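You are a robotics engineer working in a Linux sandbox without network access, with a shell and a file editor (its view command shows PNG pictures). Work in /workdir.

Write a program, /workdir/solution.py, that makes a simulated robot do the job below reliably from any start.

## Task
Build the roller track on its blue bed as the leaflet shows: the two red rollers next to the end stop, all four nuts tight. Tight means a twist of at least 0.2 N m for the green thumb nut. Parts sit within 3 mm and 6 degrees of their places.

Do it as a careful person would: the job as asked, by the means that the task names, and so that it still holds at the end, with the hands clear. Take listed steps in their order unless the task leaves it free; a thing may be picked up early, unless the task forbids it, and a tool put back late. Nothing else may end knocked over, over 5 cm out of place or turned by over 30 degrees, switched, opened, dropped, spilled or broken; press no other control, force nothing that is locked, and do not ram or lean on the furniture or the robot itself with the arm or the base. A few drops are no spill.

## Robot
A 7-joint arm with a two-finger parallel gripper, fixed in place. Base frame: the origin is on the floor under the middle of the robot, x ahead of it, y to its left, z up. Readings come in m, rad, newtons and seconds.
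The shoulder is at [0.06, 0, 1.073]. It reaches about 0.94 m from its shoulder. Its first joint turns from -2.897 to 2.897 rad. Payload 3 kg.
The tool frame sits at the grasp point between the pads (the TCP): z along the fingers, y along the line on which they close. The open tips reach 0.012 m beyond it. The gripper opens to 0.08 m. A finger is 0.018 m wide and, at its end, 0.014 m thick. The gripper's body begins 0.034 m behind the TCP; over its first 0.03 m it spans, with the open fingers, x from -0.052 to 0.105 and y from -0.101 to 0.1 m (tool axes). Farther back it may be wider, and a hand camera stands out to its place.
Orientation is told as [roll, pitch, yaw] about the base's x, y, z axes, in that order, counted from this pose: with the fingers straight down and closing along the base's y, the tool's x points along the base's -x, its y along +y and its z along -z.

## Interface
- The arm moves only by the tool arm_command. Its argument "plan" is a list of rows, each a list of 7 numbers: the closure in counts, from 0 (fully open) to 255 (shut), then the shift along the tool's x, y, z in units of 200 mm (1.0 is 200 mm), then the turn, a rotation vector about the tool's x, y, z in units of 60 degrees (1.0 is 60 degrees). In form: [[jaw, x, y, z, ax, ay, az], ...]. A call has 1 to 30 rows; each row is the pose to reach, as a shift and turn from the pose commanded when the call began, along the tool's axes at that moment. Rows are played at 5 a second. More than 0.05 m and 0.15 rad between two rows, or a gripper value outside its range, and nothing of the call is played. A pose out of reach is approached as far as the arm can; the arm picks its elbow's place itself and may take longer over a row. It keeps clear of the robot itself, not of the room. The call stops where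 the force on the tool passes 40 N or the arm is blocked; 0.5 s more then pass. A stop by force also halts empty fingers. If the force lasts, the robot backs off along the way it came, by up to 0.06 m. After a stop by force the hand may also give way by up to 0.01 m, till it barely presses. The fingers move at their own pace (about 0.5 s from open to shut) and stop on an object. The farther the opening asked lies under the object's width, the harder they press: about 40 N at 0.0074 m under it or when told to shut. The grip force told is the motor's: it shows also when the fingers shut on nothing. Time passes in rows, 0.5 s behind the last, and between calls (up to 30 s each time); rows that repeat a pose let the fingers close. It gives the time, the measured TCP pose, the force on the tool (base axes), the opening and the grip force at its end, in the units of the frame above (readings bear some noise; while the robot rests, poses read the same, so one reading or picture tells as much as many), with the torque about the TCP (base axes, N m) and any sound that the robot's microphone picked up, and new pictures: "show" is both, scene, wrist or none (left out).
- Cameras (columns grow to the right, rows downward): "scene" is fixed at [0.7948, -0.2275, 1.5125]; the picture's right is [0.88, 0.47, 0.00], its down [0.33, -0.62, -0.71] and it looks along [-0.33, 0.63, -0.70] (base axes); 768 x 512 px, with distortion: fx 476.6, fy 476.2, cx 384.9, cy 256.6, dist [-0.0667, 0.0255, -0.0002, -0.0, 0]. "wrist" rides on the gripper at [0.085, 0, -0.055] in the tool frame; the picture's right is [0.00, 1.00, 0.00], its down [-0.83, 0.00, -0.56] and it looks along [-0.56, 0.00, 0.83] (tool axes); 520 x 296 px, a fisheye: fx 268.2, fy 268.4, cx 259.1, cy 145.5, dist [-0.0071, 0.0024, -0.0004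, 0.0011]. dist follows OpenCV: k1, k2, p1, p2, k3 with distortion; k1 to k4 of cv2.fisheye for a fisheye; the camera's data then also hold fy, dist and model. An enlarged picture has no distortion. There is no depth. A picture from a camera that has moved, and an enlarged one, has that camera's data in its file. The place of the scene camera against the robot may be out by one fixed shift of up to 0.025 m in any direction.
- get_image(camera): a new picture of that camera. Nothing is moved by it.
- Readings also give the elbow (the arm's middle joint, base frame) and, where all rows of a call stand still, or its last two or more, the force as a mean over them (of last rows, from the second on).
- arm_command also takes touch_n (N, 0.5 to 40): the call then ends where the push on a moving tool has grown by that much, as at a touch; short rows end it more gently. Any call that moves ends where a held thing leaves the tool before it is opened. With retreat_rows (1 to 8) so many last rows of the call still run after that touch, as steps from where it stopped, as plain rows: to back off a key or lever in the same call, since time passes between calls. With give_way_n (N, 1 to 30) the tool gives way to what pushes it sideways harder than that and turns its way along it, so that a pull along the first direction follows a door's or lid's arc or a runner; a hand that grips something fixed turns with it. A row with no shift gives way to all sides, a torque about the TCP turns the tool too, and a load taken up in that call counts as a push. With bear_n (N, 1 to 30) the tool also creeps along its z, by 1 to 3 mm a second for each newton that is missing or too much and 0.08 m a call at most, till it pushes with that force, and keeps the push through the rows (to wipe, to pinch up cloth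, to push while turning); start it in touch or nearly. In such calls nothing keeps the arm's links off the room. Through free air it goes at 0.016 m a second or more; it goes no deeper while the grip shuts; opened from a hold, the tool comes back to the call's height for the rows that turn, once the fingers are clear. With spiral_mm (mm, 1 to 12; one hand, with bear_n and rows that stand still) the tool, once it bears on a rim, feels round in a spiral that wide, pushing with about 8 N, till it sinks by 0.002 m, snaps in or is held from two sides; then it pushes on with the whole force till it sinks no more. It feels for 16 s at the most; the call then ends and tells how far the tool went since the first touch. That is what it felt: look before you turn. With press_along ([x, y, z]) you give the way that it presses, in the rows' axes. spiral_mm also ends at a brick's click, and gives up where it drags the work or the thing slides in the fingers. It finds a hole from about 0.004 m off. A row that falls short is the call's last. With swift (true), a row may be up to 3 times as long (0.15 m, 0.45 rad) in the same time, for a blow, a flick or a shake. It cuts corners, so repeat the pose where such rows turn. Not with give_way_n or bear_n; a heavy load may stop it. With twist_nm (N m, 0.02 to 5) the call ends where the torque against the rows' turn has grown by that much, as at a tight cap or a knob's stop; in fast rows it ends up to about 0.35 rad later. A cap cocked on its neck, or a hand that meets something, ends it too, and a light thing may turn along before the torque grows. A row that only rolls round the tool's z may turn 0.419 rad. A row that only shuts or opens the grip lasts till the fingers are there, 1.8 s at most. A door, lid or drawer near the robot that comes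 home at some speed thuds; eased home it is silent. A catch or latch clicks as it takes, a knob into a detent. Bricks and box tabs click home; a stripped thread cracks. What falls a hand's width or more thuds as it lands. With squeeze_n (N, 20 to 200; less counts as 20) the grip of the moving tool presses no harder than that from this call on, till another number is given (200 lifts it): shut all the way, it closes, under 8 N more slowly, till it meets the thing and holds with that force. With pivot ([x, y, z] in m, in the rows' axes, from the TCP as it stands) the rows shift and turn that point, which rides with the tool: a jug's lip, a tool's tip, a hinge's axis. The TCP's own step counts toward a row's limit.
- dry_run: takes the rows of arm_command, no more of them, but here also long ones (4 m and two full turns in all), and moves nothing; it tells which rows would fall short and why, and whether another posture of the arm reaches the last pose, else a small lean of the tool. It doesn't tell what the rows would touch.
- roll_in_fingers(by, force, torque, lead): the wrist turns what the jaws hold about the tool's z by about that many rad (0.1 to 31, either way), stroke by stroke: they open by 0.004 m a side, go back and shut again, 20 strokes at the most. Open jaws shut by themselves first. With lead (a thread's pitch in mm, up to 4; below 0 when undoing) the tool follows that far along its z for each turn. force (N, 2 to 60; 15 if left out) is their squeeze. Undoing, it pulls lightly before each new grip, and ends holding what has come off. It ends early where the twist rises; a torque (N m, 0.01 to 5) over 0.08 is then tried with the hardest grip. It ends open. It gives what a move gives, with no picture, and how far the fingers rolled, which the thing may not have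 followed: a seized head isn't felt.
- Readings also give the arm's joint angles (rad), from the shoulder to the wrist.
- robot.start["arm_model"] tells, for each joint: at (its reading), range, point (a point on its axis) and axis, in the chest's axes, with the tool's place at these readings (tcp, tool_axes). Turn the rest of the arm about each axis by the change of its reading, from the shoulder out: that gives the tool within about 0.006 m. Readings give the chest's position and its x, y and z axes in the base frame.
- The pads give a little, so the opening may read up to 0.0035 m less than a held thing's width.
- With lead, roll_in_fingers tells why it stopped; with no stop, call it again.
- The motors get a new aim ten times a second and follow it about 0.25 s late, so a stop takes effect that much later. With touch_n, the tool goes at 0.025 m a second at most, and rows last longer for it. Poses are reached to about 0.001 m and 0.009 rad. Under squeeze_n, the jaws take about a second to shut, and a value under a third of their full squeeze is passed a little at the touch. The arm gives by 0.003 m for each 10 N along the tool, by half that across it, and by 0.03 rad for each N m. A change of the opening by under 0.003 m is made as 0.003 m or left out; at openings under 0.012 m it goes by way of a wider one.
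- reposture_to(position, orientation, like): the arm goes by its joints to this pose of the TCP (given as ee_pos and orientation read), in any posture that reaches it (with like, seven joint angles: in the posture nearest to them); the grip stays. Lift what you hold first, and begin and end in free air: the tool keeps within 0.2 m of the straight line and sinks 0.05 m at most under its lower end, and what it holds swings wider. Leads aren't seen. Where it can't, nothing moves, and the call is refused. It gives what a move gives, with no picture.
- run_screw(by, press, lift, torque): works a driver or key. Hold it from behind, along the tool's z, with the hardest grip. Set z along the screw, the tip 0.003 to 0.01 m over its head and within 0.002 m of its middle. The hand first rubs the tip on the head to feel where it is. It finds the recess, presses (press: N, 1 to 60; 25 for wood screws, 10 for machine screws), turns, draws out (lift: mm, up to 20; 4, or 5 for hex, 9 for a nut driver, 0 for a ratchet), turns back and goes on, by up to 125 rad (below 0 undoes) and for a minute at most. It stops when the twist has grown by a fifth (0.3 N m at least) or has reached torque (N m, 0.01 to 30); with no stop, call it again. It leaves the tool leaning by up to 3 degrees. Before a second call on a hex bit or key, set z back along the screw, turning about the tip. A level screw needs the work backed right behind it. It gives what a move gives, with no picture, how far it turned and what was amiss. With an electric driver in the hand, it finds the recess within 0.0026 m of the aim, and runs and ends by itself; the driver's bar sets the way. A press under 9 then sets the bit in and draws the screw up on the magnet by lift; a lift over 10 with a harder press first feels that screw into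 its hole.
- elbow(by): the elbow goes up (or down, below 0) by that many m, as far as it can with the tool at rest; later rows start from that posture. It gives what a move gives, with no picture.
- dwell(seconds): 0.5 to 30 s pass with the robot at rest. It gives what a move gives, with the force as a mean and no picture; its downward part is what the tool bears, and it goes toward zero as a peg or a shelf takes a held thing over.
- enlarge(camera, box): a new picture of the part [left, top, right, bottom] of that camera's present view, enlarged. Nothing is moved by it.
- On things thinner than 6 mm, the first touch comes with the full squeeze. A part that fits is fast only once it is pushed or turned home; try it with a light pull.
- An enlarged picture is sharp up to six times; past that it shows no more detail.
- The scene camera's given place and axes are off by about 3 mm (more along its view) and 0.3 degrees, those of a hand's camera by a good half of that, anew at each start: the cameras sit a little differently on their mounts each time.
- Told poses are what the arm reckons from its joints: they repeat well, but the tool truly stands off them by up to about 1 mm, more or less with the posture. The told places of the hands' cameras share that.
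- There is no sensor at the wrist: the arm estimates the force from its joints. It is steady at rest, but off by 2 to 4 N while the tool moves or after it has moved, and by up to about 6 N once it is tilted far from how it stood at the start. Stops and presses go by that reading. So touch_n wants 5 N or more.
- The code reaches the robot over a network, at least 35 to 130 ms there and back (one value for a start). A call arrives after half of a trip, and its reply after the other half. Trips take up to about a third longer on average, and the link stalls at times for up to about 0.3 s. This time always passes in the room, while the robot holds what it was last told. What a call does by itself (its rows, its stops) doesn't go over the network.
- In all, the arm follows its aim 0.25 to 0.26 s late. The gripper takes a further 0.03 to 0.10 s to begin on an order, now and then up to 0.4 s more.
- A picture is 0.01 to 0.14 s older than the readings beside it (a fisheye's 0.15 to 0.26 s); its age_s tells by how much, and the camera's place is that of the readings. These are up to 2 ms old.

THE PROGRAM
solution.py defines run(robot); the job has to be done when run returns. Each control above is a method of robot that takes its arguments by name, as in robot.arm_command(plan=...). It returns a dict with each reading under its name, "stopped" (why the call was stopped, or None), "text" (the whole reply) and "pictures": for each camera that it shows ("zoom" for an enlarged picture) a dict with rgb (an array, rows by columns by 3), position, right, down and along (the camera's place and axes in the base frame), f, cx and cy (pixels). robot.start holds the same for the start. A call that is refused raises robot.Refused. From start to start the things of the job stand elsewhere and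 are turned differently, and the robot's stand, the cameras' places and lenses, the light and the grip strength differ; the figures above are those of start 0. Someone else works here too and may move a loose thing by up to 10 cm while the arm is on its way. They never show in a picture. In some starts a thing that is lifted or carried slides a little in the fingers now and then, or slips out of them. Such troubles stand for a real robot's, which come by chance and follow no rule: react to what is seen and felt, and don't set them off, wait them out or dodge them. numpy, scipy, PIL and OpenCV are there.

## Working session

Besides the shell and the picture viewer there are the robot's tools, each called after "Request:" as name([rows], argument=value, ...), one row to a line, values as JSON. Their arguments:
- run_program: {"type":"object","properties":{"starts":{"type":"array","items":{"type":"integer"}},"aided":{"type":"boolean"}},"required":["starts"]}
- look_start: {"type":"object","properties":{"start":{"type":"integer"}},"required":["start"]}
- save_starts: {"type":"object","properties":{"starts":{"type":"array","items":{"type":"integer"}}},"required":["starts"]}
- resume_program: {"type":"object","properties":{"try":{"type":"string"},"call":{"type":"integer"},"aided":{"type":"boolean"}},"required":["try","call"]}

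Start 0 reads:
time: 0.0
ee_pos: [0.1163, 0.4609, 0.9989]
orientation: [0.0, 0.0, 0.0]
ft_force: [0.0, 0.0, 0.0]
ft_torque: [0.0, 0.0, 0.0]
opening: 0.08
grip_force: 0.0
joint angles: [1.323, -0.154, 0.126, 2.445, 0.026, 0.848, 1.431]
elbow: [0.058, 0.0342, 1.398]
chest position: [0.0, -0.0001, 1.073]
chest axes: [[1.0, 0.0, 0.0], [0.0, 1.0, 0.0], [0.0, 0.0, 1.0]]
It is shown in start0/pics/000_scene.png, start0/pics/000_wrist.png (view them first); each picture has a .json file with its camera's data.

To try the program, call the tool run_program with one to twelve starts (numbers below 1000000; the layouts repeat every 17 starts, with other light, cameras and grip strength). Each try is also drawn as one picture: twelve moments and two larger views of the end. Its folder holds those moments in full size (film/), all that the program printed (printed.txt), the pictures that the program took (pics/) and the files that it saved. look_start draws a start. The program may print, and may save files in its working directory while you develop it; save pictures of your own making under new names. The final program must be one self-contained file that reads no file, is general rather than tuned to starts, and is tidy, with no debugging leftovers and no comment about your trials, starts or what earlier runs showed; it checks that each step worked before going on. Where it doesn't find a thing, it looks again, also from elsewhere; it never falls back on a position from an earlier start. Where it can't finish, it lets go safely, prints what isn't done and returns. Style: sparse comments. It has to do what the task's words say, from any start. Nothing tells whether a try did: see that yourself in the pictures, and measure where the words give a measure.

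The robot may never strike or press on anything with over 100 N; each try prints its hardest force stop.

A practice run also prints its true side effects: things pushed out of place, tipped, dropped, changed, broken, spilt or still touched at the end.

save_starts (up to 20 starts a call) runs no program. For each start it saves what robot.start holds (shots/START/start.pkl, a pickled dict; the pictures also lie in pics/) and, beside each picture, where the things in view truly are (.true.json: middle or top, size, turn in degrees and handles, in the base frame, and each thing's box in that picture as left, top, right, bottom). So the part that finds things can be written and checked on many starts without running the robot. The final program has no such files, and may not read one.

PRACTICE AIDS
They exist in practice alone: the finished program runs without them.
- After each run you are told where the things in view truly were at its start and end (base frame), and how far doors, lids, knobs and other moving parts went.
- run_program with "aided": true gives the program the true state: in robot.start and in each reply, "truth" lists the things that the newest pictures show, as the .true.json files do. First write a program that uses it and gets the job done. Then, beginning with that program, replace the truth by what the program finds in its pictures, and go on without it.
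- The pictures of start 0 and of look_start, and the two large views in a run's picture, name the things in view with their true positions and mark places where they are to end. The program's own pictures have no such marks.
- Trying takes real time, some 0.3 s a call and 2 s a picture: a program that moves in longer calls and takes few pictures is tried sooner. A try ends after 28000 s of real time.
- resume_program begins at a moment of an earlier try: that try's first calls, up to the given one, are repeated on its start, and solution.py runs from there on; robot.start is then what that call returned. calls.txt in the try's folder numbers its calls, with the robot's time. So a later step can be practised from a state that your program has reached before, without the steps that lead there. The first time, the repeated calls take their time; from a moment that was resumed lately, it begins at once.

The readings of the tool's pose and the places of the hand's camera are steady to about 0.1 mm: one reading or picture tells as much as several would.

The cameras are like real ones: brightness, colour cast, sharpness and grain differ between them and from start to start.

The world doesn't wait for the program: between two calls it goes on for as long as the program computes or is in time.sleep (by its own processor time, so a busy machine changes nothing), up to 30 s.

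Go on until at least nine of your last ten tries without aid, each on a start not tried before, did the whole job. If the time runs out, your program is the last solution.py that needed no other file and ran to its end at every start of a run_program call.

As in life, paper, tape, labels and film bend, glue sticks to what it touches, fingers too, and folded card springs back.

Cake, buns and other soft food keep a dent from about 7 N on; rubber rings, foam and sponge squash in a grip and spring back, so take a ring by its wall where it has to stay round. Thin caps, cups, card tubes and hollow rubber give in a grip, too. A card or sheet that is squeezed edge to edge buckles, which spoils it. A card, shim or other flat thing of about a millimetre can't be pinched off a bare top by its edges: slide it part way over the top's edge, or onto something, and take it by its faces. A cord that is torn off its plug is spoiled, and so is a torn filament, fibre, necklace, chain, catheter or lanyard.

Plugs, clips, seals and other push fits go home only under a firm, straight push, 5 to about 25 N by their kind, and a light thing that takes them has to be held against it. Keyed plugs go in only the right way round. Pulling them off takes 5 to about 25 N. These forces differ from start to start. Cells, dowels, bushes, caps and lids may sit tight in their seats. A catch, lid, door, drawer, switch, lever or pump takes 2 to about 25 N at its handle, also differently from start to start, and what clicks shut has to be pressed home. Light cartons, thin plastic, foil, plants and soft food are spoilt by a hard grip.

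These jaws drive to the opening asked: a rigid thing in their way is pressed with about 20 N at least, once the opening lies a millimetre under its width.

```bash
cd /workdir; ls -laR . | head -50; cat start0/pics/*.json; nproc; free -g; python3 -c "import cv2, numpy, scipy; print(cv2.__version__, numpy.__version__, scipy.__version__)"
```

```text
.:
total 16
drwxr-xr-x  4 agent agent 4096 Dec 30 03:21 .
drwxr-xr-x 22 root  root  4096 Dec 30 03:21 ..
drwxr-xr-x  2 agent agent 4096 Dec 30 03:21 pics
drwxr-xr-x  3 agent agent 4096 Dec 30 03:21 start0

./pics:
total 8
drwxr-xr-x 2 agent agent 4096 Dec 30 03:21 .
drwxr-xr-x 4 agent agent 4096 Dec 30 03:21 ..

./start0:
total 12
drwxr-xr-x 3 agent agent 4096 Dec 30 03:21 .
drwxr-xr-x 4 agent agent 4096 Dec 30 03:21 ..
drwxr-xr-x 2 agent agent 4096 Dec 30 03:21 pics

./start0/pics:
total 744
drwxr-xr-x 2 agent agent   4096 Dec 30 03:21 .
drwxr-xr-x 3 agent agent   4096 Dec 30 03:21 ..
-rw-r--r-- 1 agent agent    274 Jan  1  1970 000_scene.json
-rw-r--r-- 1 agent agent 480076 Jan  1  1970 000_scene.png
-rw-r--r-- 1 agent agent    273 Jan  1  1970 000_wrist.json
-rw-r--r-- 1 agent agent 260164 Jan  1  1970 000_wrist.png
{"position": [0.7948, -0.2275, 1.5125], "right": [0.8837, 0.4681, 0.0], "down": [0.3299, -0.6228, -0.7094], "along": [-0.332, 0.6269, -0.7048], "f": 476.6, "cx": 384.9, "cy": 256.6, "fy": 476.2, "dist": [-0.0667, 0.0255, -0.0002, -0.0, 0], "model": "radial", "age_s": 0.031}{"position": [0.0316, 0.4619, 1.0544], "right": [-0.0016, 1.0, -0.0001], "down": [0.8275, 0.0014, 0.5615], "along": [0.5615, 0.0008, -0.8275], "f": 268.2, "cx": 259.1, "cy": 145.5, "fy": 268.4, "dist": [-0.0071, 0.0024, -0.0004, 0.0011], "model": "fisheye", "age_s": 0.167}2
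               total        used        free      shared  buff/cache   available
Mem:               3           0           3           0           0           3
Swap:              0           0           0
4.12.0 2.3.5 1.16.1
```

View /workdir/start0/pics/000_scene.png

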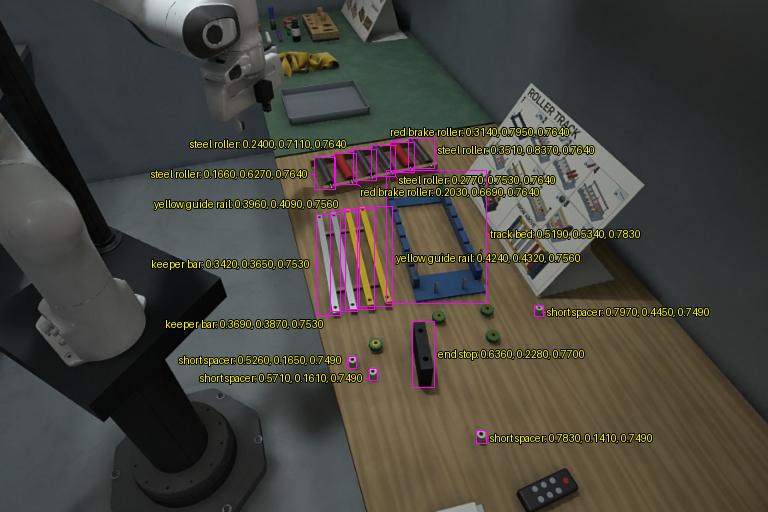

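View /workdir/start0/pics/000_wrist.png

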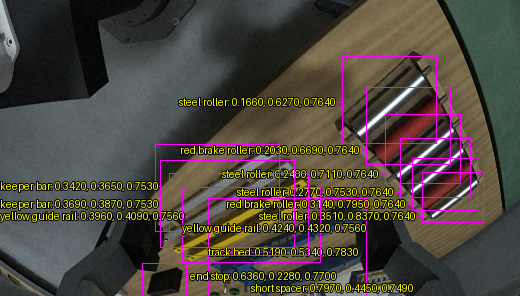

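Request:
save_starts(starts=[0,1,2,3,4,5,6,7,8,9,10,11,12,13,14,15,16])

```text
shots/0: start.pkl, pics/000_scene.true.json, pics/000_wrist.true.json
shots/1: start.pkl, pics/000_scene.true.json, pics/000_wrist.true.json
shots/2: start.pkl, pics/000_scene.true.json, pics/000_wrist.true.json
shots/3: start.pkl, pics/000_scene.true.json, pics/000_wrist.true.json
shots/4: start.pkl, pics/000_scene.true.json, pics/000_wrist.true.json
shots/5: start.pkl, pics/000_scene.true.json, pics/000_wrist.true.json
shots/6: start.pkl, pics/000_scene.true.json, pics/000_wrist.true.json
shots/7: start.pkl, pics/000_scene.true.json, pics/000_wrist.true.json
shots/8: start.pkl, pics/000_scene.true.json, pics/000_wrist.true.json
shots/9: start.pkl, pics/000_scene.true.json, pics/000_wrist.true.json
shots/10: start.pkl, pics/000_scene.true.json, pics/000_wrist.true.json
shots/11: start.pkl, pics/000_scene.true.json, pics/000_wrist.true.json
shots/12: start.pkl, pics/000_scene.true.json, pics/000_wrist.true.json
shots/13: start.pkl, pics/000_scene.true.json, pics/000_wrist.true.json
shots/14: start.pkl, pics/000_scene.true.json, pics/000_wrist.true.json
shots/15: start.pkl, pics/000_scene.true.json, pics/000_wrist.true.json
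shots/16: start.pkl, pics/000_scene.true.json, pics/000_wrist.true.json
```

```bash
cd /workdir; ls -R shots | head -30; cat shots/0/pics/*scene*.true.json; python3 -c "
import pickle
s=pickle.load(open('shots/0/start.pkl','rb'))
for k,v in s.items():
    if k!='pictures': print(k, v)
    else:
        for c,p in v.items(): print(c,{a:(b if a!='rgb' else b.shape) for a,b in p.items()})
"
```

```text
shots:
0
1
10
11
12
13
14
15
16
2
3
4
5
6
7
8
9

shots/0:
pics
start.pkl

shots/0/pics:
000_scene.json
000_scene.png
000_scene.true.json
000_wrist.json
000_wrist.png
000_wrist.true.json
{"time_s": 0.0, "things": [{"name": "track bed", "centre": [0.519, 0.534, 0.783], "size": [0.343, 0.15, 0.087], "yaw": -52.0, "tilt": 0, "foot_top_z": [0.74, 0.827], "box": [386, 170, 486, 303]}, {"name": "steel roller", "centre": [0.166, 0.627, 0.764], "size": [0.028, 0.028, 0.152], "yaw": -131.0, "tilt": 90, "foot_top_z": [0.747, 0.78], "box": [314, 157, 335, 189]}, {"name": "steel roller", "centre": [0.351, 0.837, 0.764], "size": [0.028, 0.028, 0.152], "yaw": -131.0, "tilt": 90, "foot_top_z": [0.747, 0.78], "box": [408, 138, 434, 168]}, {"name": "steel roller", "centre": [0.24, 0.711, 0.764], "size": [0.028, 0.028, 0.152], "yaw": -131.0, "tilt": 90, "foot_top_z": [0.747, 0.78], "box": [353, 149, 376, 180]}, {"name": "steel roller", "centre": [0.277, 0.753, 0.764], "size": [0.028, 0.028, 0.152], "yaw": -131.0, "tilt": 90, "foot_top_z": [0.747, 0.78], "box": [371, 145, 395, 176]}, {"name": "red brake roller", "centre": [0.203, 0.669, 0.764], "size": [0.028, 0.028, 0.152], "yaw": -131.0, "tilt": 90, "foot_top_z": [0.747, 0.78], "box": [334, 153, 356, 184]}, {"name": "red brake roller", "centre": [0.314, 0.795, 0.764], "size": [0.028, 0.028, 0.152], "yaw": -131.0, "tilt": 90, "foot_top_z": [0.747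, 0.78], "box": [390, 142, 414, 172]}, {"name": "keeper bar", "centre": [0.342, 0.365, 0.753], "size": [0.31, 0.014, 0.006], "yaw": -50.0, "tilt": 0, "foot_top_z": [0.75, 0.756], "box": [316, 214, 340, 315]}, {"name": "yellow guide rail", "centre": [0.396, 0.409, 0.756], "size": [0.31, 0.014, 0.012], "yaw": -50.0, "tilt": 0, "foot_top_z": [0.75, 0.762], "box": [345, 208, 374, 309]}, {"name": "keeper bar", "centre": [0.369, 0.387, 0.753], "size": [0.31, 0.014, 0.006], "yaw": -50.0, "tilt": 0, "foot_top_z": [0.75, 0.756], "box": [330, 211, 357, 311]}, {"name": "yellow guide rail", "centre": [0.424, 0.432, 0.756], "size": [0.31, 0.014, 0.012], "yaw": -50.0, "tilt": 0, "foot_top_z": [0.75, 0.762], "box": [359, 206, 392, 306]}, {"name": "short spacer", "centre": [0.571, 0.161, 0.749], "size": [0.014, 0.014, 0.018], "yaw": 46.0, "tilt": 0, "foot_top_z": [0.74, 0.758], "box": [369, 368, 377, 380]}, {"name": "short spacer", "centre": [0.783, 0.141, 0.749], "size": [0.014, 0.014, 0.018], "yaw": 177.0, "tilt": 0, "foot_top_z": [0.74, 0.758], "box": [476, 430, 486, 443]}, {"name": "short spacer", "centre": [0.526, 0.165, 0.749], "size": [0.014, 0.014, 0.018], "yaw": 42.0, "tilt": 0, "foot_top_z": [0.74, 0.758], "box": [348, 356, 356, 368]}, {"name": "short spacer", "centre": [0.797, 0.445, 0.749], "size": [0.014, 0.014, 0.018], "yaw": -49.0, "tilt": 0, "foot_top_z": [0.74, 0.758], "box": [534, 305, 543, 316]}, {"name": "end stop", "centre": [0.636, 0.228, 0.77], "size": [0.022, 0.1, 0.06], "yaw": 33.0, "tilt": 0, "foot_top_z": [0.74, 0.8], "box": [412, 321, 434, 387]}]}stopped None
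text time: 0.0
ee_pos: [0.1163, 0.4609, 0.9989]
orientation: [0.0, 0.0, 0.0]
ft_force: [0.0, 0.0, 0.0]
ft_torque: [0.0, 0.0, 0.0]
opening: 0.08
grip_force: 0.0
joint angles: [1.323, -0.154, 0.126, 2.445, 0.026, 0.848, 1.431]
elbow: [0.058, 0.0342, 1.398]
chest position: [0.0, -0.0001, 1.073]
chest axes: [[1.0, 0.0, 0.0], [0.0, 1.0, 0.0], [0.0, 0.0, 1.0]]
time 0.0
ee_pos [0.1163, 0.4609, 0.9989]
orientation [0.0, 0.0, 0.0]
ft_force [0.0, 0.0, 0.0]
ft_torque [0.0, 0.0, 0.0]
opening 0.08
grip_force 0.0
joint angles [1.323, -0.154, 0.126, 2.445, 0.026, 0.848, 1.431]
elbow [0.058, 0.0342, 1.398]
chest position [0.0, -0.0001, 1.073]
chest axes [[1.0, 0.0, 0.0], [0.0, 1.0, 0.0], [0.0, 0.0, 1.0]]
scene {'position': array([ 0.7948, -0.2275,  1.5125]), 'right': array([0.8837, 0.4681, 0.    ]), 'down': array([ 0.3299, -0.6228, -0.7094]), 'along': array([-0.332 ,  0.6269, -0.7048]), 'f': 476.6, 'cx': 384.9, 'cy': 256.6, 'fy': 476.2, 'dist': array([-0.0667,  0.0255, -0.0002, -0.    ,  0.    ]), 'model': 'radial', 'age_s': 0.031, 'rgb': (512, 768, 3)}
wrist {'position': array([0.0316, 0.4619, 1.0544]), 'right': array([-1.6e-03,  1.0e+00, -1.0e-04]), 'down': array([0.8275, 0.0014, 0.5615]), 'along': array([ 5.615e-01,  8.000e-04, -8.275e-01]), 'f': 268.2, 'cx': 259.1, 'cy': 145.5, 'fy': 268.4, 'dist': array([-0.0071,  0.0024, -0.0004,  0.0011]), 'model': 'fisheye', 'age_s': 0.167, 'rgb': (296, 520, 3)}
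arm_model {'at': [1.32279, -0.15324, 0.12584, 2.44486, 0.02531, 0.8491, 1.43047], 'range': [[-2.86234, 2.86234], [-1.72788, 1.72788], [-2.86234, 2.86234], [0.10472, 3.03687], [-2.86234, 2.86234], [-0.57596, 3.12414], [-3.64774, 2.07694]], 'point': [[0.06, 0.0, 0.0], [0.06, 0.0, 0.0], [0.0482, -0.0468, 0.3123], [0.058, 0.0342, 0.3248], [0.1039, 0.3738, 0.1329], [0.1039, 0.3738, 0.1329], [0.1163, 0.4609, 0.0259]], 'axis': [[0.0, 0.0, 1.0], [-0.9694, 0.2456, 0.0], [-0.0375, -0.1479, 0.9883], [-0.9922, 0.1234, -0.0191], [0.1052, 0.7431, -0.6608], [-0.9901, 0.14, -0.0001], [0.0001, -0.0001, -1.0]], 'slides': [False, False, False, False, False, False, False], 'tcp': [0.1163, 0.4609, -0.0741], 'tool_axes': [[-1.0, 0.0001, -0.0001], [0.0001, 1.0, -0.0001], [0.0001, -0.0001, -1.0]]}
```

```bash
cd /workdir; mkdir -p tmp; python3 -c "
import pickle, numpy as np, cv2, json
ims=[]
for i in range(17):
    s=pickle.load(open(f'shots/{i}/start.pkl','rb'))
    im=s['pictures']['scene']['rgb'][...,::-1].copy()
    cv2.putText(im,str(i),(10,30),0,1,(0,255,255),2)
    ims.append(im)
    t=json.load(open(f'shots/{i}/pics/000_scene.true.json'))
    print(i, s['ee_pos'], s['orientation'], s['chest position'], s['pictures']['scene']['position'], s['pictures']['scene']['f'])
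    for th in t['things']: print('    ',th['name'],th['centre'],th['size'],th['yaw'],th['tilt'],th['foot_top_z']) if (th['name'] in ('track bed','end stop') or 'nut' in th['name']) else None
ims.append(ims[0]*0)
for k in range(3):
    a=ims[6*k:6*k+6]
    cv2.imwrite(f'tmp/m{k}.png',np.vstack([np.hstack(a[0:2]),np.hstack(a[2:4]),np.hstack(a[4:6])]))
"
```

```text
0 [0.1163, 0.4609, 0.9989] [0.0, 0.0, 0.0] [0.0, -0.0001, 1.073] [ 0.7948 -0.2275  1.5125] 476.6
     track bed [0.519, 0.534, 0.783] [0.343, 0.15, 0.087] -52.0 0 [0.74, 0.827]
     end stop [0.636, 0.228, 0.77] [0.022, 0.1, 0.06] 33.0 0 [0.74, 0.8]
1 [0.3596, 0.3258, 1.0492] [0.0, -0.002, 0.002] [0.0, 0.0001, 1.0732] [-0.3369  0.5604  1.4075] 512.2
     track bed [0.481, 0.545, 0.783] [0.343, 0.15, 0.087] -42.0 0 [0.74, 0.827]
     end stop [0.544, 0.181, 0.77] [0.022, 0.1, 0.06] -6.0 0 [0.74, 0.8]
2 [0.1951, 0.5082, 1.0378] [0.0, 0.0, 0.0] [0.0002, 0.0001, 1.0731] [ 0.7003 -0.6192  1.439 ] 548.7
     track bed [0.589, 0.363, 0.783] [0.343, 0.15, 0.087] -43.0 0 [0.74, 0.827]
     end stop [0.779, -0.051, 0.77] [0.022, 0.1, 0.06] -67.0 0 [0.74, 0.8]
3 [0.2664, 0.4585, 1.0777] [0.0, 0.0, 0.0] [0.0002, 0.0, 1.0731] [ 0.5388 -0.2836  1.5089] 605.5
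     track bed [0.435, 0.502, 0.783] [0.343, 0.15, 0.087] -44.0 0 [0.74, 0.827]
     end stop [0.612, 0.175, 0.77] [0.022, 0.1, 0.06] -144.0 0 [0.74, 0.8]
4 [0.5163, -0.0214, 0.9984] [0.0, 0.0, 0.005] [-0.0001, -0.0, 1.0732] [0.2554 0.6906 1.4222] 517.4
     track bed [0.791, 0.085, 0.783] [0.343, 0.15, 0.087] -102.0 0 [0.74, 0.827]
     end stop [0.797, -0.333, 0.77] [0.022, 0.1, 0.06] 6.0 0 [0.74, 0.8]
5 [0.1465, 0.3914, 1.0171] [0.0, 0.0, 0.0] [-0.0, -0.0, 1.0729] [ 0.7306 -0.3577  1.3741] 502.3
     track bed [0.538, 0.473, 0.783] [0.343, 0.15, 0.087] -45.0 0 [0.74, 0.827]
     end stop [0.832, 0.178, 0.77] [0.022, 0.1, 0.06] 94.0 0 [0.74, 0.8]
6 [0.4344, 0.2155, 1.0174] [0.0, 0.0, 0.0] [-0.0, -0.0001, 1.0728] [-0.1919  0.7691  1.4675] 549.9
     track bed [0.554, 0.535, 0.783] [0.343, 0.15, 0.087] -41.0 0 [0.74, 0.827]
     end stop [0.669, 0.181, 0.77] [0.022, 0.1, 0.06] -157.0 0 [0.74, 0.8]
7 [-0.0197, 0.41, 0.9905] [0.0, 0.0, -0.001] [0.0001, -0.0001, 1.0732] [ 0.5409 -0.3322  1.3873] 615.1
     track bed [0.399, 0.538, 0.783] [0.343, 0.15, 0.087] -44.0 0 [0.74, 0.827]
     end stop [0.684, 0.224, 0.77] [0.022, 0.1, 0.06] 177.0 0 [0.74, 0.8]
8 [0.3992, 0.1627, 1.0581] [0.0, 0.0, 0.0] [0.0001, -0.0001, 1.0729] [ 0.729  -0.5375  1.3823] 536.0
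     track bed [0.533, 0.407, 0.783] [0.343, 0.15, 0.087] -46.0 0 [0.74, 0.827]
     end stop [0.632, 0.064, 0.77] [0.022, 0.1, 0.06] -52.0 0 [0.74, 0.8]
9 [0.2036, 0.4037, 1.0253] [0.0, 0.0, 0.0] [-0.0001, 0.0001, 1.0731] [ 0.6527 -0.3972  1.471 ] 583.4
     track bed [0.51, 0.467, 0.783] [0.343, 0.15, 0.087] -42.0 0 [0.74, 0.827]
     end stop [0.571, 0.123, 0.77] [0.022, 0.1, 0.06] -130.0 0 [0.74, 0.8]
10 [0.4314, 0.1938, 1.0245] [0.0, 0.0, 0.002] [0.0001, 0.0001, 1.073] [-0.4265  0.6609  1.8743] 637.4
     track bed [0.438, 0.438, 0.783] [0.343, 0.15, 0.087] -45.0 0 [0.74, 0.827]
     end stop [0.703, 0.003, 0.77] [0.022, 0.1, 0.06] -54.0 0 [0.74, 0.8]
11 [0.0891, 0.4163, 1.0716] [0.002, 0.0, 0.0] [-0.0002, -0.0001, 1.0731] [ 0.6395 -0.3093  1.5213] 473.4
     track bed [0.545, 0.508, 0.783] [0.343, 0.15, 0.087] -38.0 0 [0.74, 0.827]
     end stop [0.76, 0.046, 0.77] [0.022, 0.1, 0.06] 162.0 0 [0.74, 0.8]
12 [0.3881, -0.0073, 1.0941] [0.0, 0.0, 0.0] [0.0001, 0.0001, 1.0729] [-0.4708  0.6357  1.9198] 625.7
     track bed [0.403, 0.449, 0.783] [0.343, 0.15, 0.087] -39.0 0 [0.74, 0.827]
     end stop [0.626, 0.075, 0.77] [0.022, 0.1, 0.06] -92.0 0 [0.74, 0.8]
13 [0.4178, 0.2324, 1.0516] [0.0, 0.0, 0.002] [-0.0001, -0.0, 1.0729] [-0.4488  0.6259  1.3638] 509.9
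     track bed [0.395, 0.513, 0.783] [0.343, 0.15, 0.087] 141.0 0 [0.74, 0.827]
     end stop [0.526, 0.131, 0.77] [0.022, 0.1, 0.06] -16.0 0 [0.74, 0.8]
14 [0.3688, 0.1648, 1.0215] [0.0, 0.0, 0.0] [0.0, 0.0001, 1.0729] [0.1323 0.3636 1.7848] 438.3
     track bed [0.523, 0.413, 0.783] [0.343, 0.15, 0.087] -47.0 0 [0.74, 0.827]
     end stop [0.702, 0.008, 0.77] [0.022, 0.1, 0.06] -75.0 0 [0.74, 0.8]
15 [0.3049, 0.4454, 1.0378] [0.0, 0.0, 0.0] [-0.0001, -0.0002, 1.073] [ 0.4919 -0.3883  1.5654] 612.7
     track bed [0.456, 0.431, 0.783] [0.343, 0.15, 0.087] -39.0 0 [0.74, 0.827]
     end stop [0.7, 0.051, 0.77] [0.022, 0.1, 0.06] -8.0 0 [0.74, 0.8]
16 [0.04, 0.4932, 1.0735] [0.0, 0.0, 0.0] [0.0001, 0.0, 1.073] [ 0.4499 -0.1439  1.5724] 519.8
     track bed [0.443, 0.551, 0.783] [0.343, 0.15, 0.087] -43.0 0 [0.74, 0.827]
     end stop [0.641, 0.208, 0.77] [0.022, 0.1, 0.06] 148.0 0 [0.74, 0.8]
```

View /workdir/tmp/m0.png

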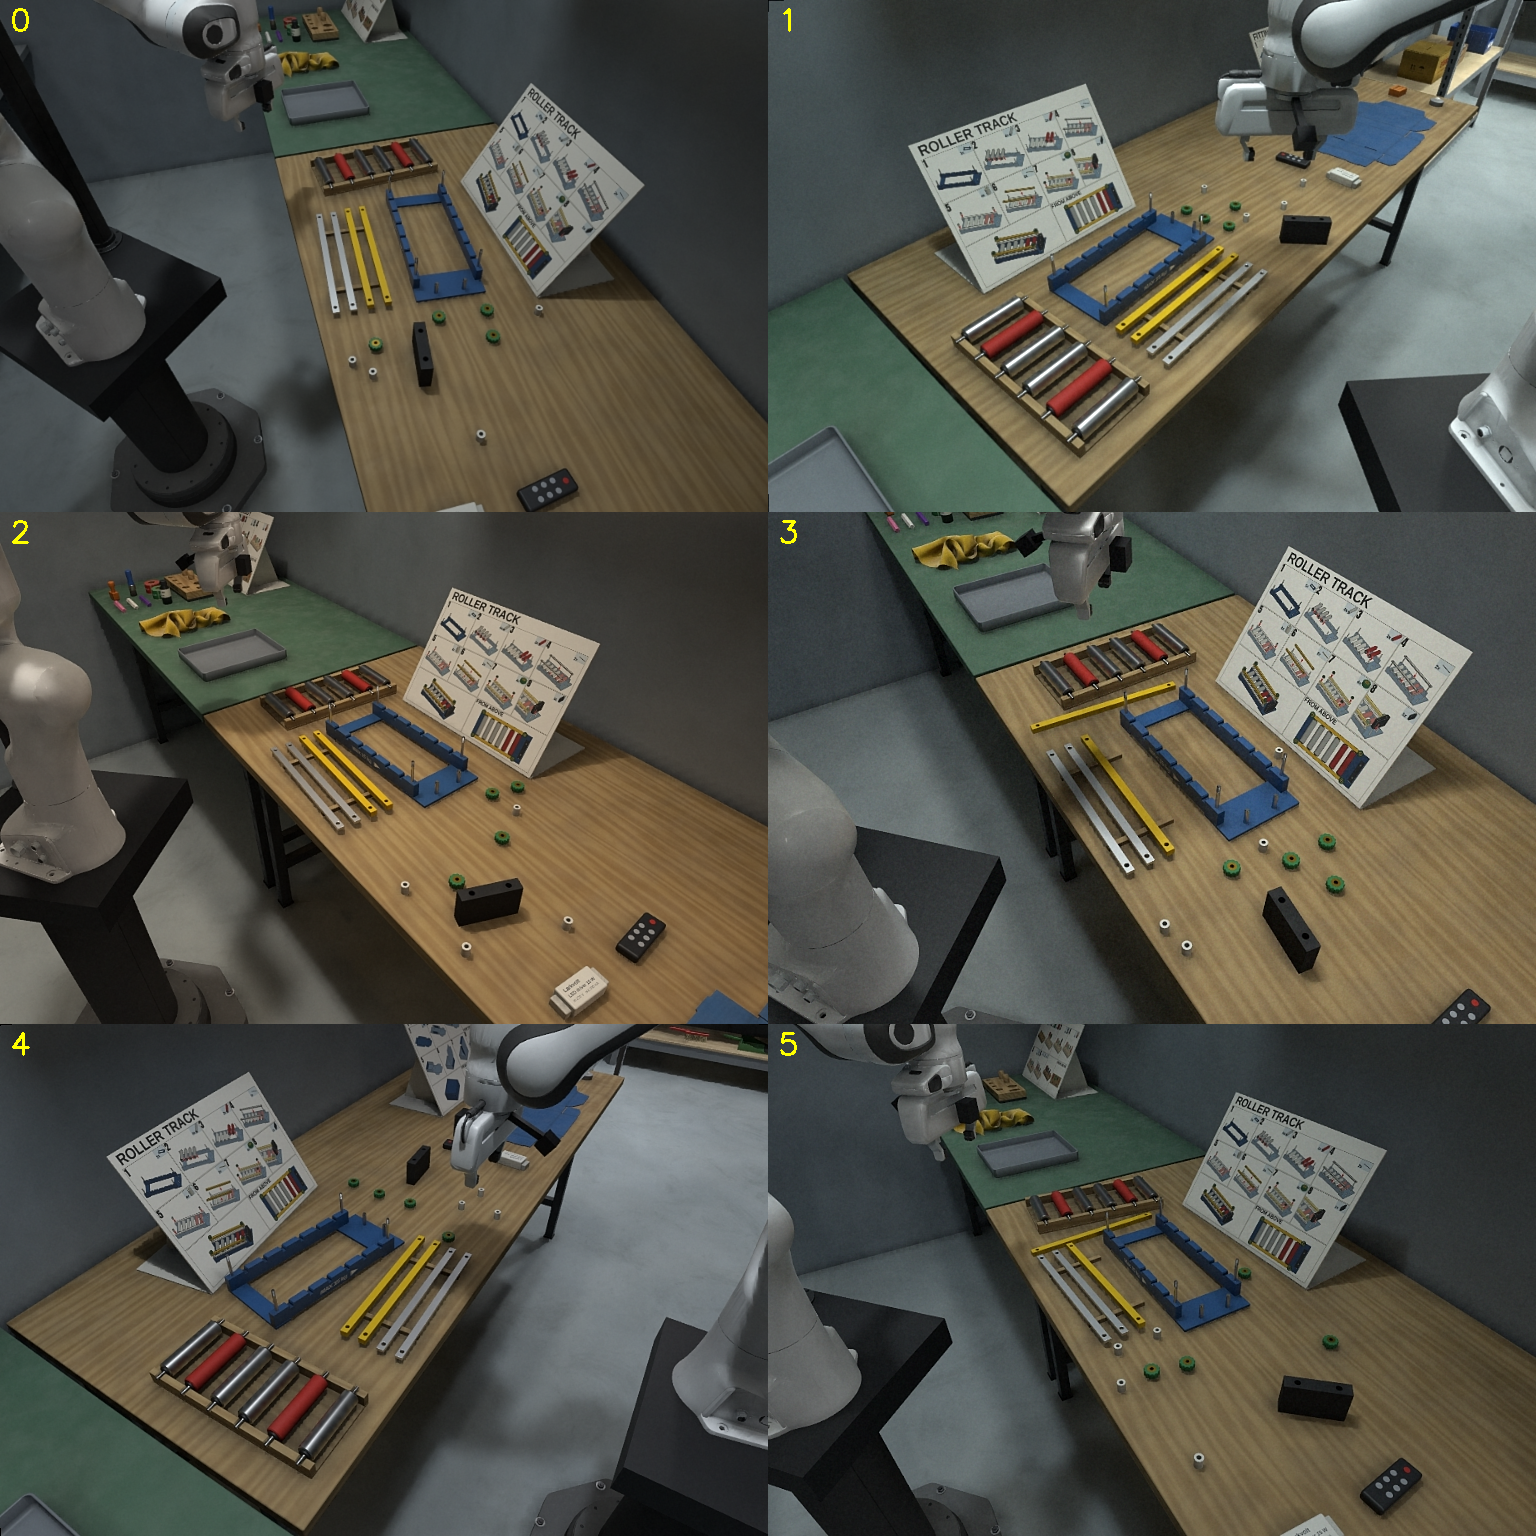

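View /workdir/tmp/m1.png

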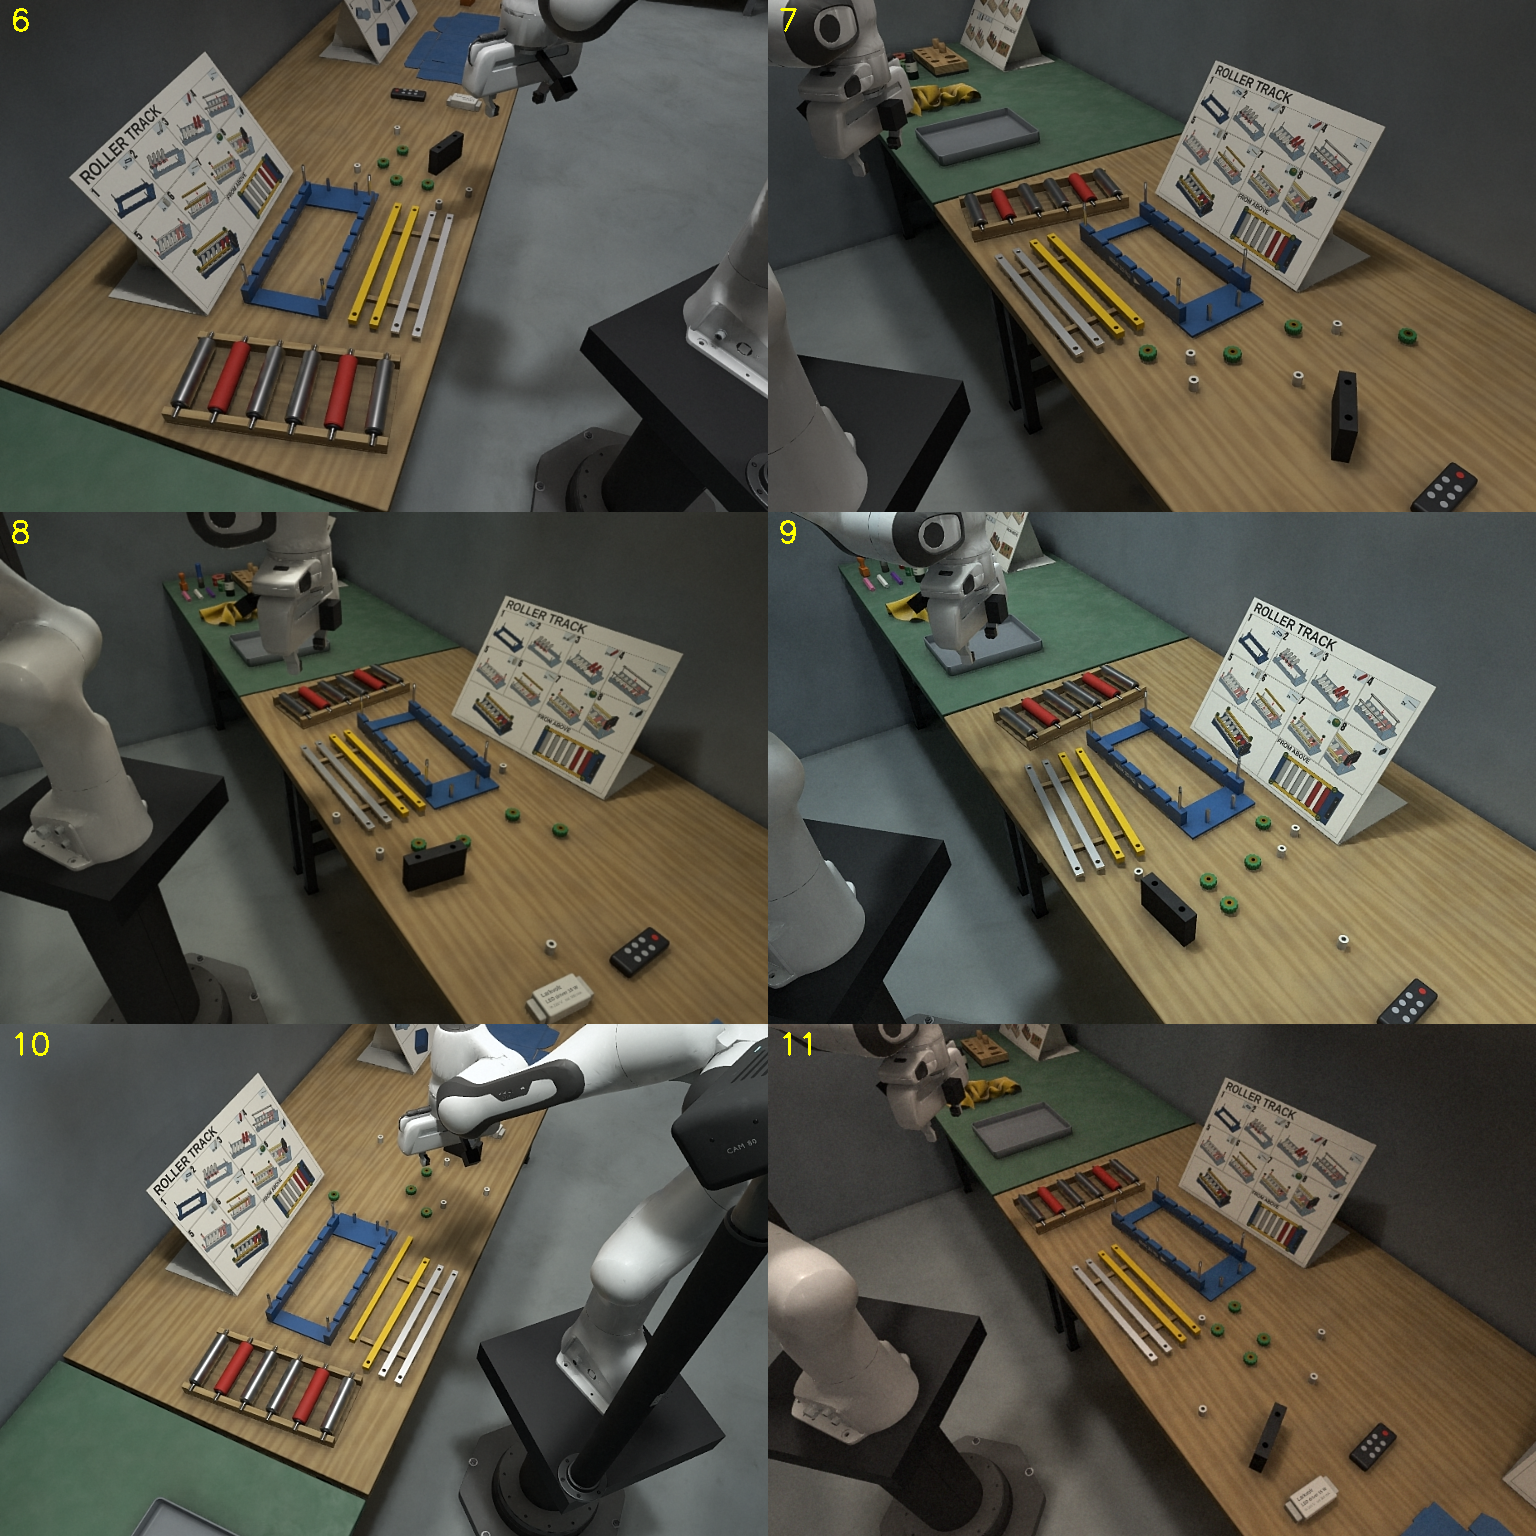

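View /workdir/tmp/m2.png

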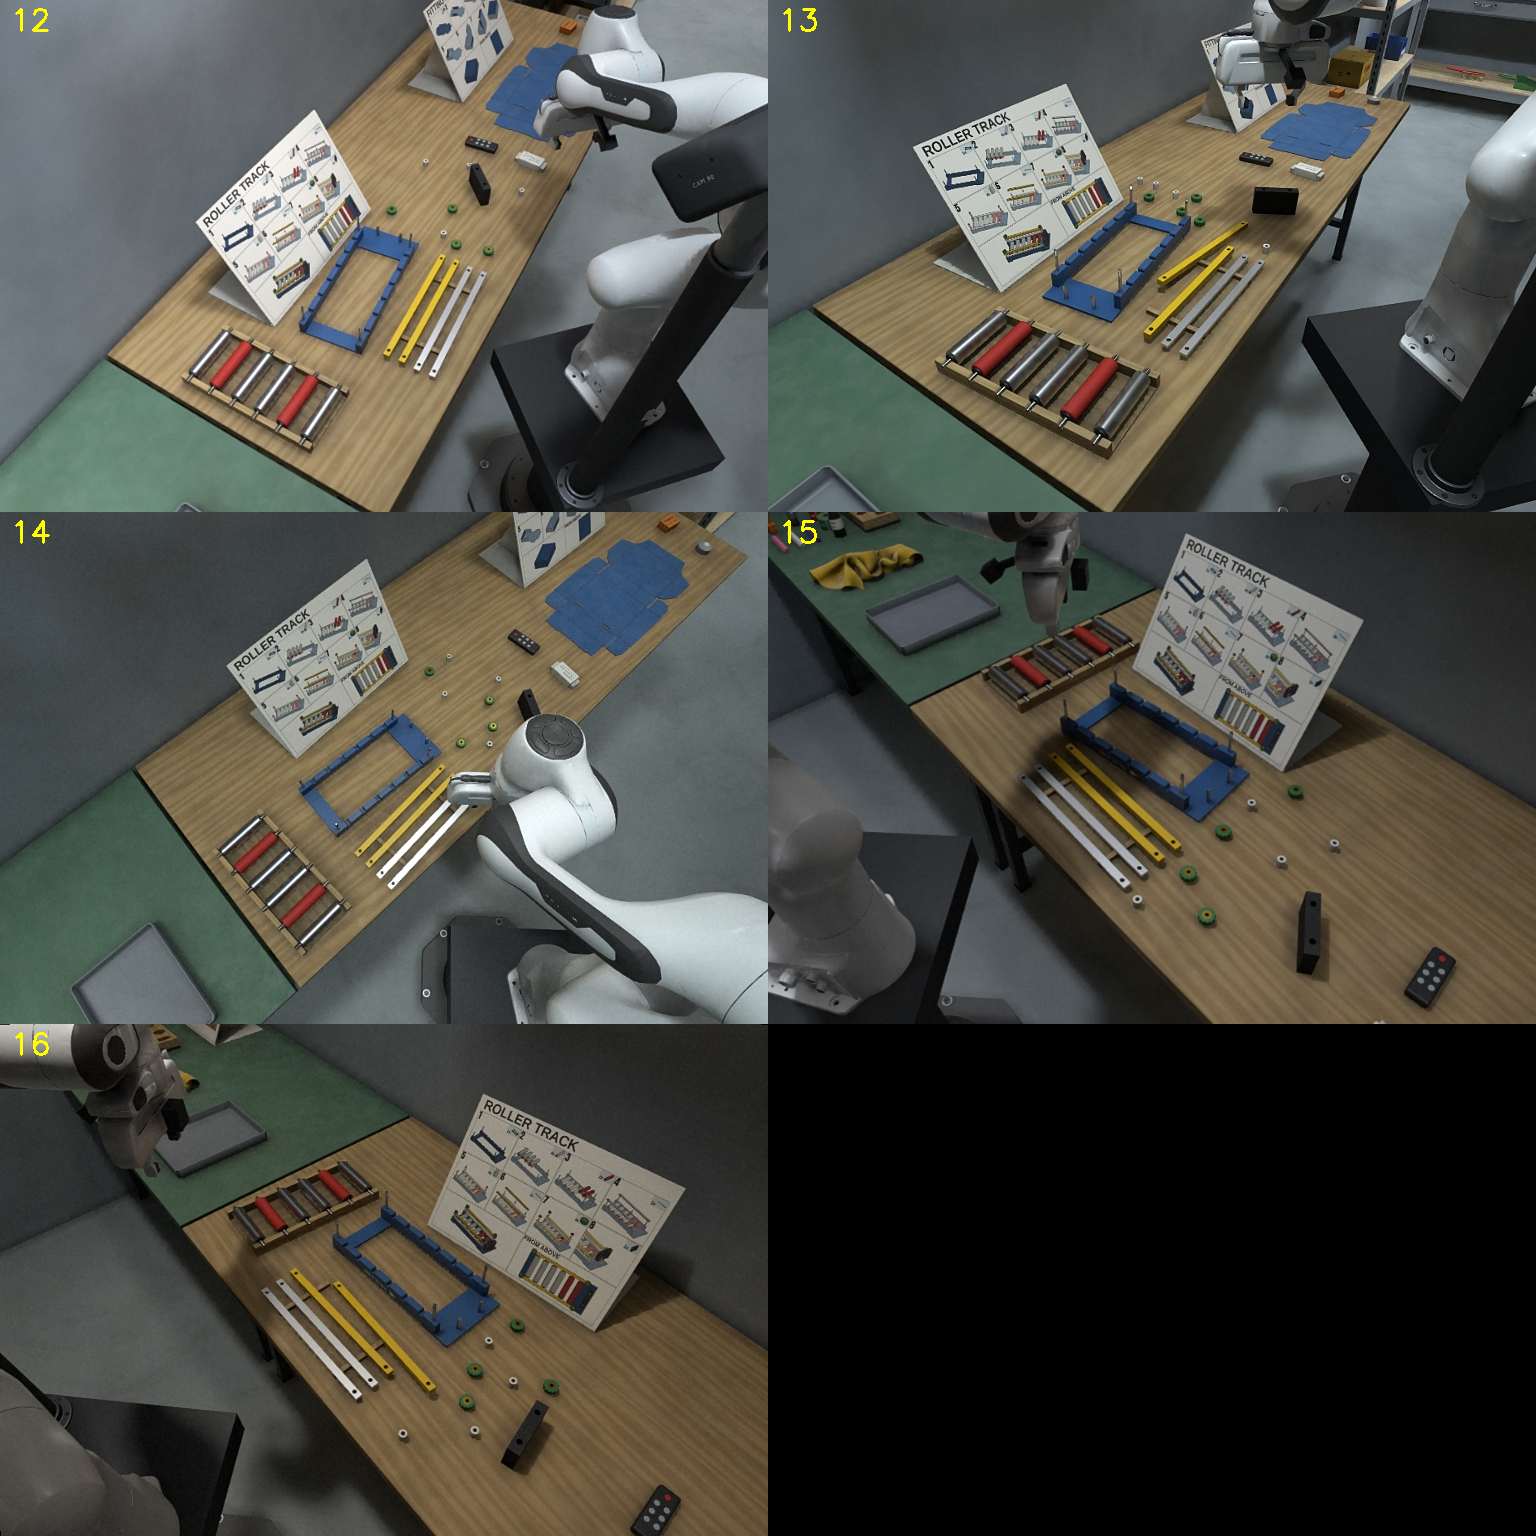

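```bash
cd /workdir; python3 -c "
import json
for i in range(17):
    t=json.load(open(f'shots/{i}/pics/000_scene.true.json'))
    print(i, len(t['things']))
    print('   ', [(th['centre'],th['yaw'],th['tilt']) for th in t['things'] if 'rail' in th['name']])
    print('   ', [(th['centre'],th['yaw'],th['tilt']) for th in t['things'] if 'keeper' in th['name']])
    print('   ', [(th['centre'][:2],th['tilt']) for th in t['things'] if 'spacer' in th['name']])
    print('   ', [(th['centre'],th['yaw']) for th in t['things'] if 'roller' in th['name']][:2], set(th['name'] for th in t['things'])-{'track bed','steel roller','red brake roller','keeper bar','yellow guide rail','short spacer','end stop'})
"
cat > solution.py <<'E'
def run(robot):
    import cv2
    for i,b in enumerate([[440,40,710,300],[490,40,610,130],[580,70,710,170],[460,90,580,190],[550,130,680,230],[440,150,560,250],[510,200,630,300],[340,160,540,340],[370,280,590,480]]):
        r=robot.enlarge(camera='scene',box=b)
        p=r['pictures']['zoom']
        print({k:(v if k!='rgb' else v.shape) for k,v in p.items()})
    print(r['text'])
    print([m for m in dir(robot) if not m.startswith('_')])
E
```

```text
0 16
    [([0.396, 0.409, 0.756], -50.0, 0), ([0.424, 0.432, 0.756], -50.0, 0)]
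    [([0.342, 0.365, 0.753], -50.0, 0), ([0.369, 0.387, 0.753], -50.0, 0)]
    [([0.571, 0.161], 0), ([0.783, 0.141], 0), ([0.526, 0.165], 0), ([0.797, 0.445], 0)]
    [([0.166, 0.627, 0.764], -131.0), ([0.351, 0.837, 0.764], -131.0)] set()
1 16
    [([0.367, 0.45, 0.756], -44.0, 0), ([0.392, 0.476, 0.756], -44.0, 0)]
    [([0.319, 0.399, 0.753], -44.0, 0), ([0.343, 0.424, 0.753], -44.0, 0)]
    [([0.675, 0.191], 0), ([0.76, 0.371], 0), ([0.628, 0.291], 0), ([0.779, 0.114], 0)]
    [([0.117, 0.6, 0.764], -134.0), ([0.311, 0.802, 0.764], -134.0)] set()
2 16
    [([0.469, 0.263, 0.756], -49.0, 0), ([0.496, 0.287, 0.756], -49.0, 0)]
    [([0.416, 0.218, 0.753], -49.0, 0), ([0.442, 0.24, 0.753], -49.0, 0)]
    [([0.902, -0.06], 0), ([0.749, -0.128], 0), ([0.648, -0.022], 0), ([0.837, 0.2], 0)]
    [([0.282, 0.496, 0.764], -137.0), ([0.486, 0.688, 0.764], -137.0)] set()
3 16
    [([0.316, 0.389, 0.756], -46.0, 0), ([0.217, 0.61, 0.746], 41.0, 0)]
    [([0.266, 0.34, 0.753], -46.0, 0), ([0.291, 0.364, 0.753], -46.0, 0)]
    [([0.443, 0.152], 0), ([0.564, 0.549], 0), ([0.56, 0.329], 0), ([0.48, 0.126], 0)]
    [([0.099, 0.65, 0.764], -134.0), ([0.294, 0.851, 0.764], -134.0)] set()
4 16
    [([0.609, 0.066, 0.756], -87.0, 0), ([0.645, 0.068, 0.756], -87.0, 0)]
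    [([0.539, 0.063, 0.753], -87.0, 0), ([0.574, 0.064, 0.753], -87.0, 0)]
    [([0.819, -0.411], 0), ([0.623, -0.328], 0), ([0.553, -0.26], 0), ([0.638, -0.253], 0)]
    [([0.55, 0.384, 0.764], -179.0), ([0.83, 0.387, 0.764], -179.0)] set()
5 16
    [([0.417, 0.387, 0.756], -42.0, 0), ([0.332, 0.569, 0.746], 48.0, 0)]
    [([0.37, 0.335, 0.753], -42.0, 0), ([0.393, 0.361, 0.753], -42.0, 0)]
    [([0.683, 0.042], 0), ([0.561, 0.275], 0), ([0.507, 0.219], 0), ([0.538, 0.143], 0)]
    [([0.175, 0.608, 0.764], -141.0), ([0.394, 0.783, 0.764], -141.0)] set()
6 16
    [([0.432, 0.431, 0.756], -42.0, 0), ([0.457, 0.458, 0.756], -42.0, 0)]
    [([0.385, 0.379, 0.753], -42.0, 0), ([0.409, 0.405, 0.753], -42.0, 0)]
    [([0.733, 0.368], 0), ([0.543, 0.276], 0), ([0.832, 0.217], 0), ([0.548, 0.199], 0)]
    [([0.194, 0.586, 0.764], -125.0), ([0.356, 0.814, 0.764], -125.0)] set()
7 16
    [([0.256, 0.447, 0.756], -45.0, 0), ([0.281, 0.472, 0.756], -45.0, 0)]
    [([0.206, 0.398, 0.753], -45.0, 0), ([0.231, 0.422, 0.753], -45.0, 0)]
    [([0.486, 0.265], 0), ([0.688, 0.423], 0), ([0.474, 0.317], 0), ([0.629, 0.3], 0)]
    [([0.0, 0.63, 0.764], -145.0), ([0.229, 0.791, 0.764], -145.0)] set()
8 16
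    [([0.441, 0.294, 0.756], -43.0, 0), ([0.465, 0.321, 0.756], -43.0, 0)]
    [([0.392, 0.243, 0.753], -43.0, 0), ([0.417, 0.269, 0.753], -43.0, 0)]
    [([0.819, -0.027], 0), ([0.434, 0.151], 0), ([0.705, 0.393], 0), ([0.536, 0.085], 0)]
    [([0.196, 0.495, 0.764], -126.0), ([0.361, 0.721, 0.764], -126.0)] set()
9 16
    [([0.388, 0.342, 0.756], -54.0, 0), ([0.417, 0.363, 0.756], -54.0, 0)]
    [([0.331, 0.302, 0.753], -54.0, 0), ([0.359, 0.322, 0.753], -54.0, 0)]
    [([0.735, 0.289], 0), ([0.826, 0.125], 0), ([0.757, 0.343], 0), ([0.512, 0.197], 0)]
    [([0.176, 0.549, 0.764], -127.0), ([0.346, 0.772, 0.764], -127.0)] set()
10 16
    [([0.288, 0.349, 0.756], -47.0, 0), ([0.366, 0.353, 0.747], -46.0, 90)]
    [([0.238, 0.301, 0.753], -47.0, 0), ([0.263, 0.325, 0.753], -47.0, 0)]
    [([0.683, 0.056], 0), ([0.546, 0.127], 0), ([0.549, 0.009], 0), ([0.829, 0.184], 0)]
    [([0.121, 0.538, 0.764], -132.0), ([0.308, 0.747, 0.764], -132.0)] set()
11 16
    [([0.481, 0.328, 0.756], -43.0, 0), ([0.506, 0.354, 0.756], -43.0, 0)]
    [([0.433, 0.277, 0.753], -43.0, 0), ([0.457, 0.303, 0.753], -43.0, 0)]
    [([0.648, 0.085], 0), ([0.843, 0.188], 0), ([0.622, 0.287], 0), ([0.862, 0.296], 0)]
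    [([0.158, 0.548, 0.764], -134.0), ([0.351, 0.75, 0.764], -134.0)] set()
12 16
    [([0.289, 0.319, 0.756], -42.0, 0), ([0.313, 0.346, 0.756], -42.0, 0)]
    [([0.243, 0.267, 0.753], -42.0, 0), ([0.266, 0.293, 0.753], -42.0, 0)]
    [([0.589, -0.032], 0), ([0.766, 0.178], 0), ([0.72, 0.067], 0), ([0.5, 0.217], 0)]
    [([0.101, 0.61, 0.764], -135.0), ([0.297, 0.81, 0.764], -135.0)] set()
13 16
    [([0.267, 0.4, 0.756], -45.0, 0), ([0.381, 0.34, 0.754], -51.0, 3)]
    [([0.217, 0.351, 0.753], -45.0, 0), ([0.242, 0.375, 0.753], -45.0, 0)]
    [([0.369, 0.214], 0), ([0.727, 0.417], 0), ([0.636, 0.345], 0), ([0.693, 0.382], 0)]
    [([0.021, 0.571, 0.764], -130.0), ([0.201, 0.785, 0.764], -130.0)] set()
14 16
    [([0.402, 0.309, 0.756], -41.0, 0), ([0.426, 0.336, 0.756], -41.0, 0)]
    [([0.356, 0.256, 0.753], -41.0, 0), ([0.379, 0.282, 0.753], -41.0, 0)]
    [([0.753, 0.23], 0), ([0.874, 0.217], 0), ([0.609, 0.115], 0), ([0.807, 0.082], 0)]
    [([0.153, 0.505, 0.764], -132.0), ([0.341, 0.712, 0.764], -132.0)] set()
15 16
    [([0.377, 0.287, 0.756], -47.0, 0), ([0.404, 0.312, 0.756], -47.0, 0)]
    [([0.327, 0.239, 0.753], -47.0, 0), ([0.352, 0.263, 0.753], -47.0, 0)]
    [([0.765, 0.223], 0), ([0.675, 0.186], 0), ([0.634, 0.303], 0), ([0.45, 0.101], 0)]
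    [([0.148, 0.595, 0.764], -135.0), ([0.345, 0.794, 0.764], -135.0)] set()
16 16
    [([0.308, 0.418, 0.756], -45.0, 0), ([0.391, 0.394, 0.755], 131.0, 3)]
    [([0.258, 0.368, 0.753], -45.0, 0), ([0.283, 0.393, 0.753], -45.0, 0)]
    [([0.447, 0.199], 0), ([0.591, 0.392], 0), ([0.631, 0.312], 0), ([0.563, 0.215], 0)]
    [([0.075, 0.643, 0.764], -139.0), ([0.287, 0.827, 0.764], -139.0)] set()
```

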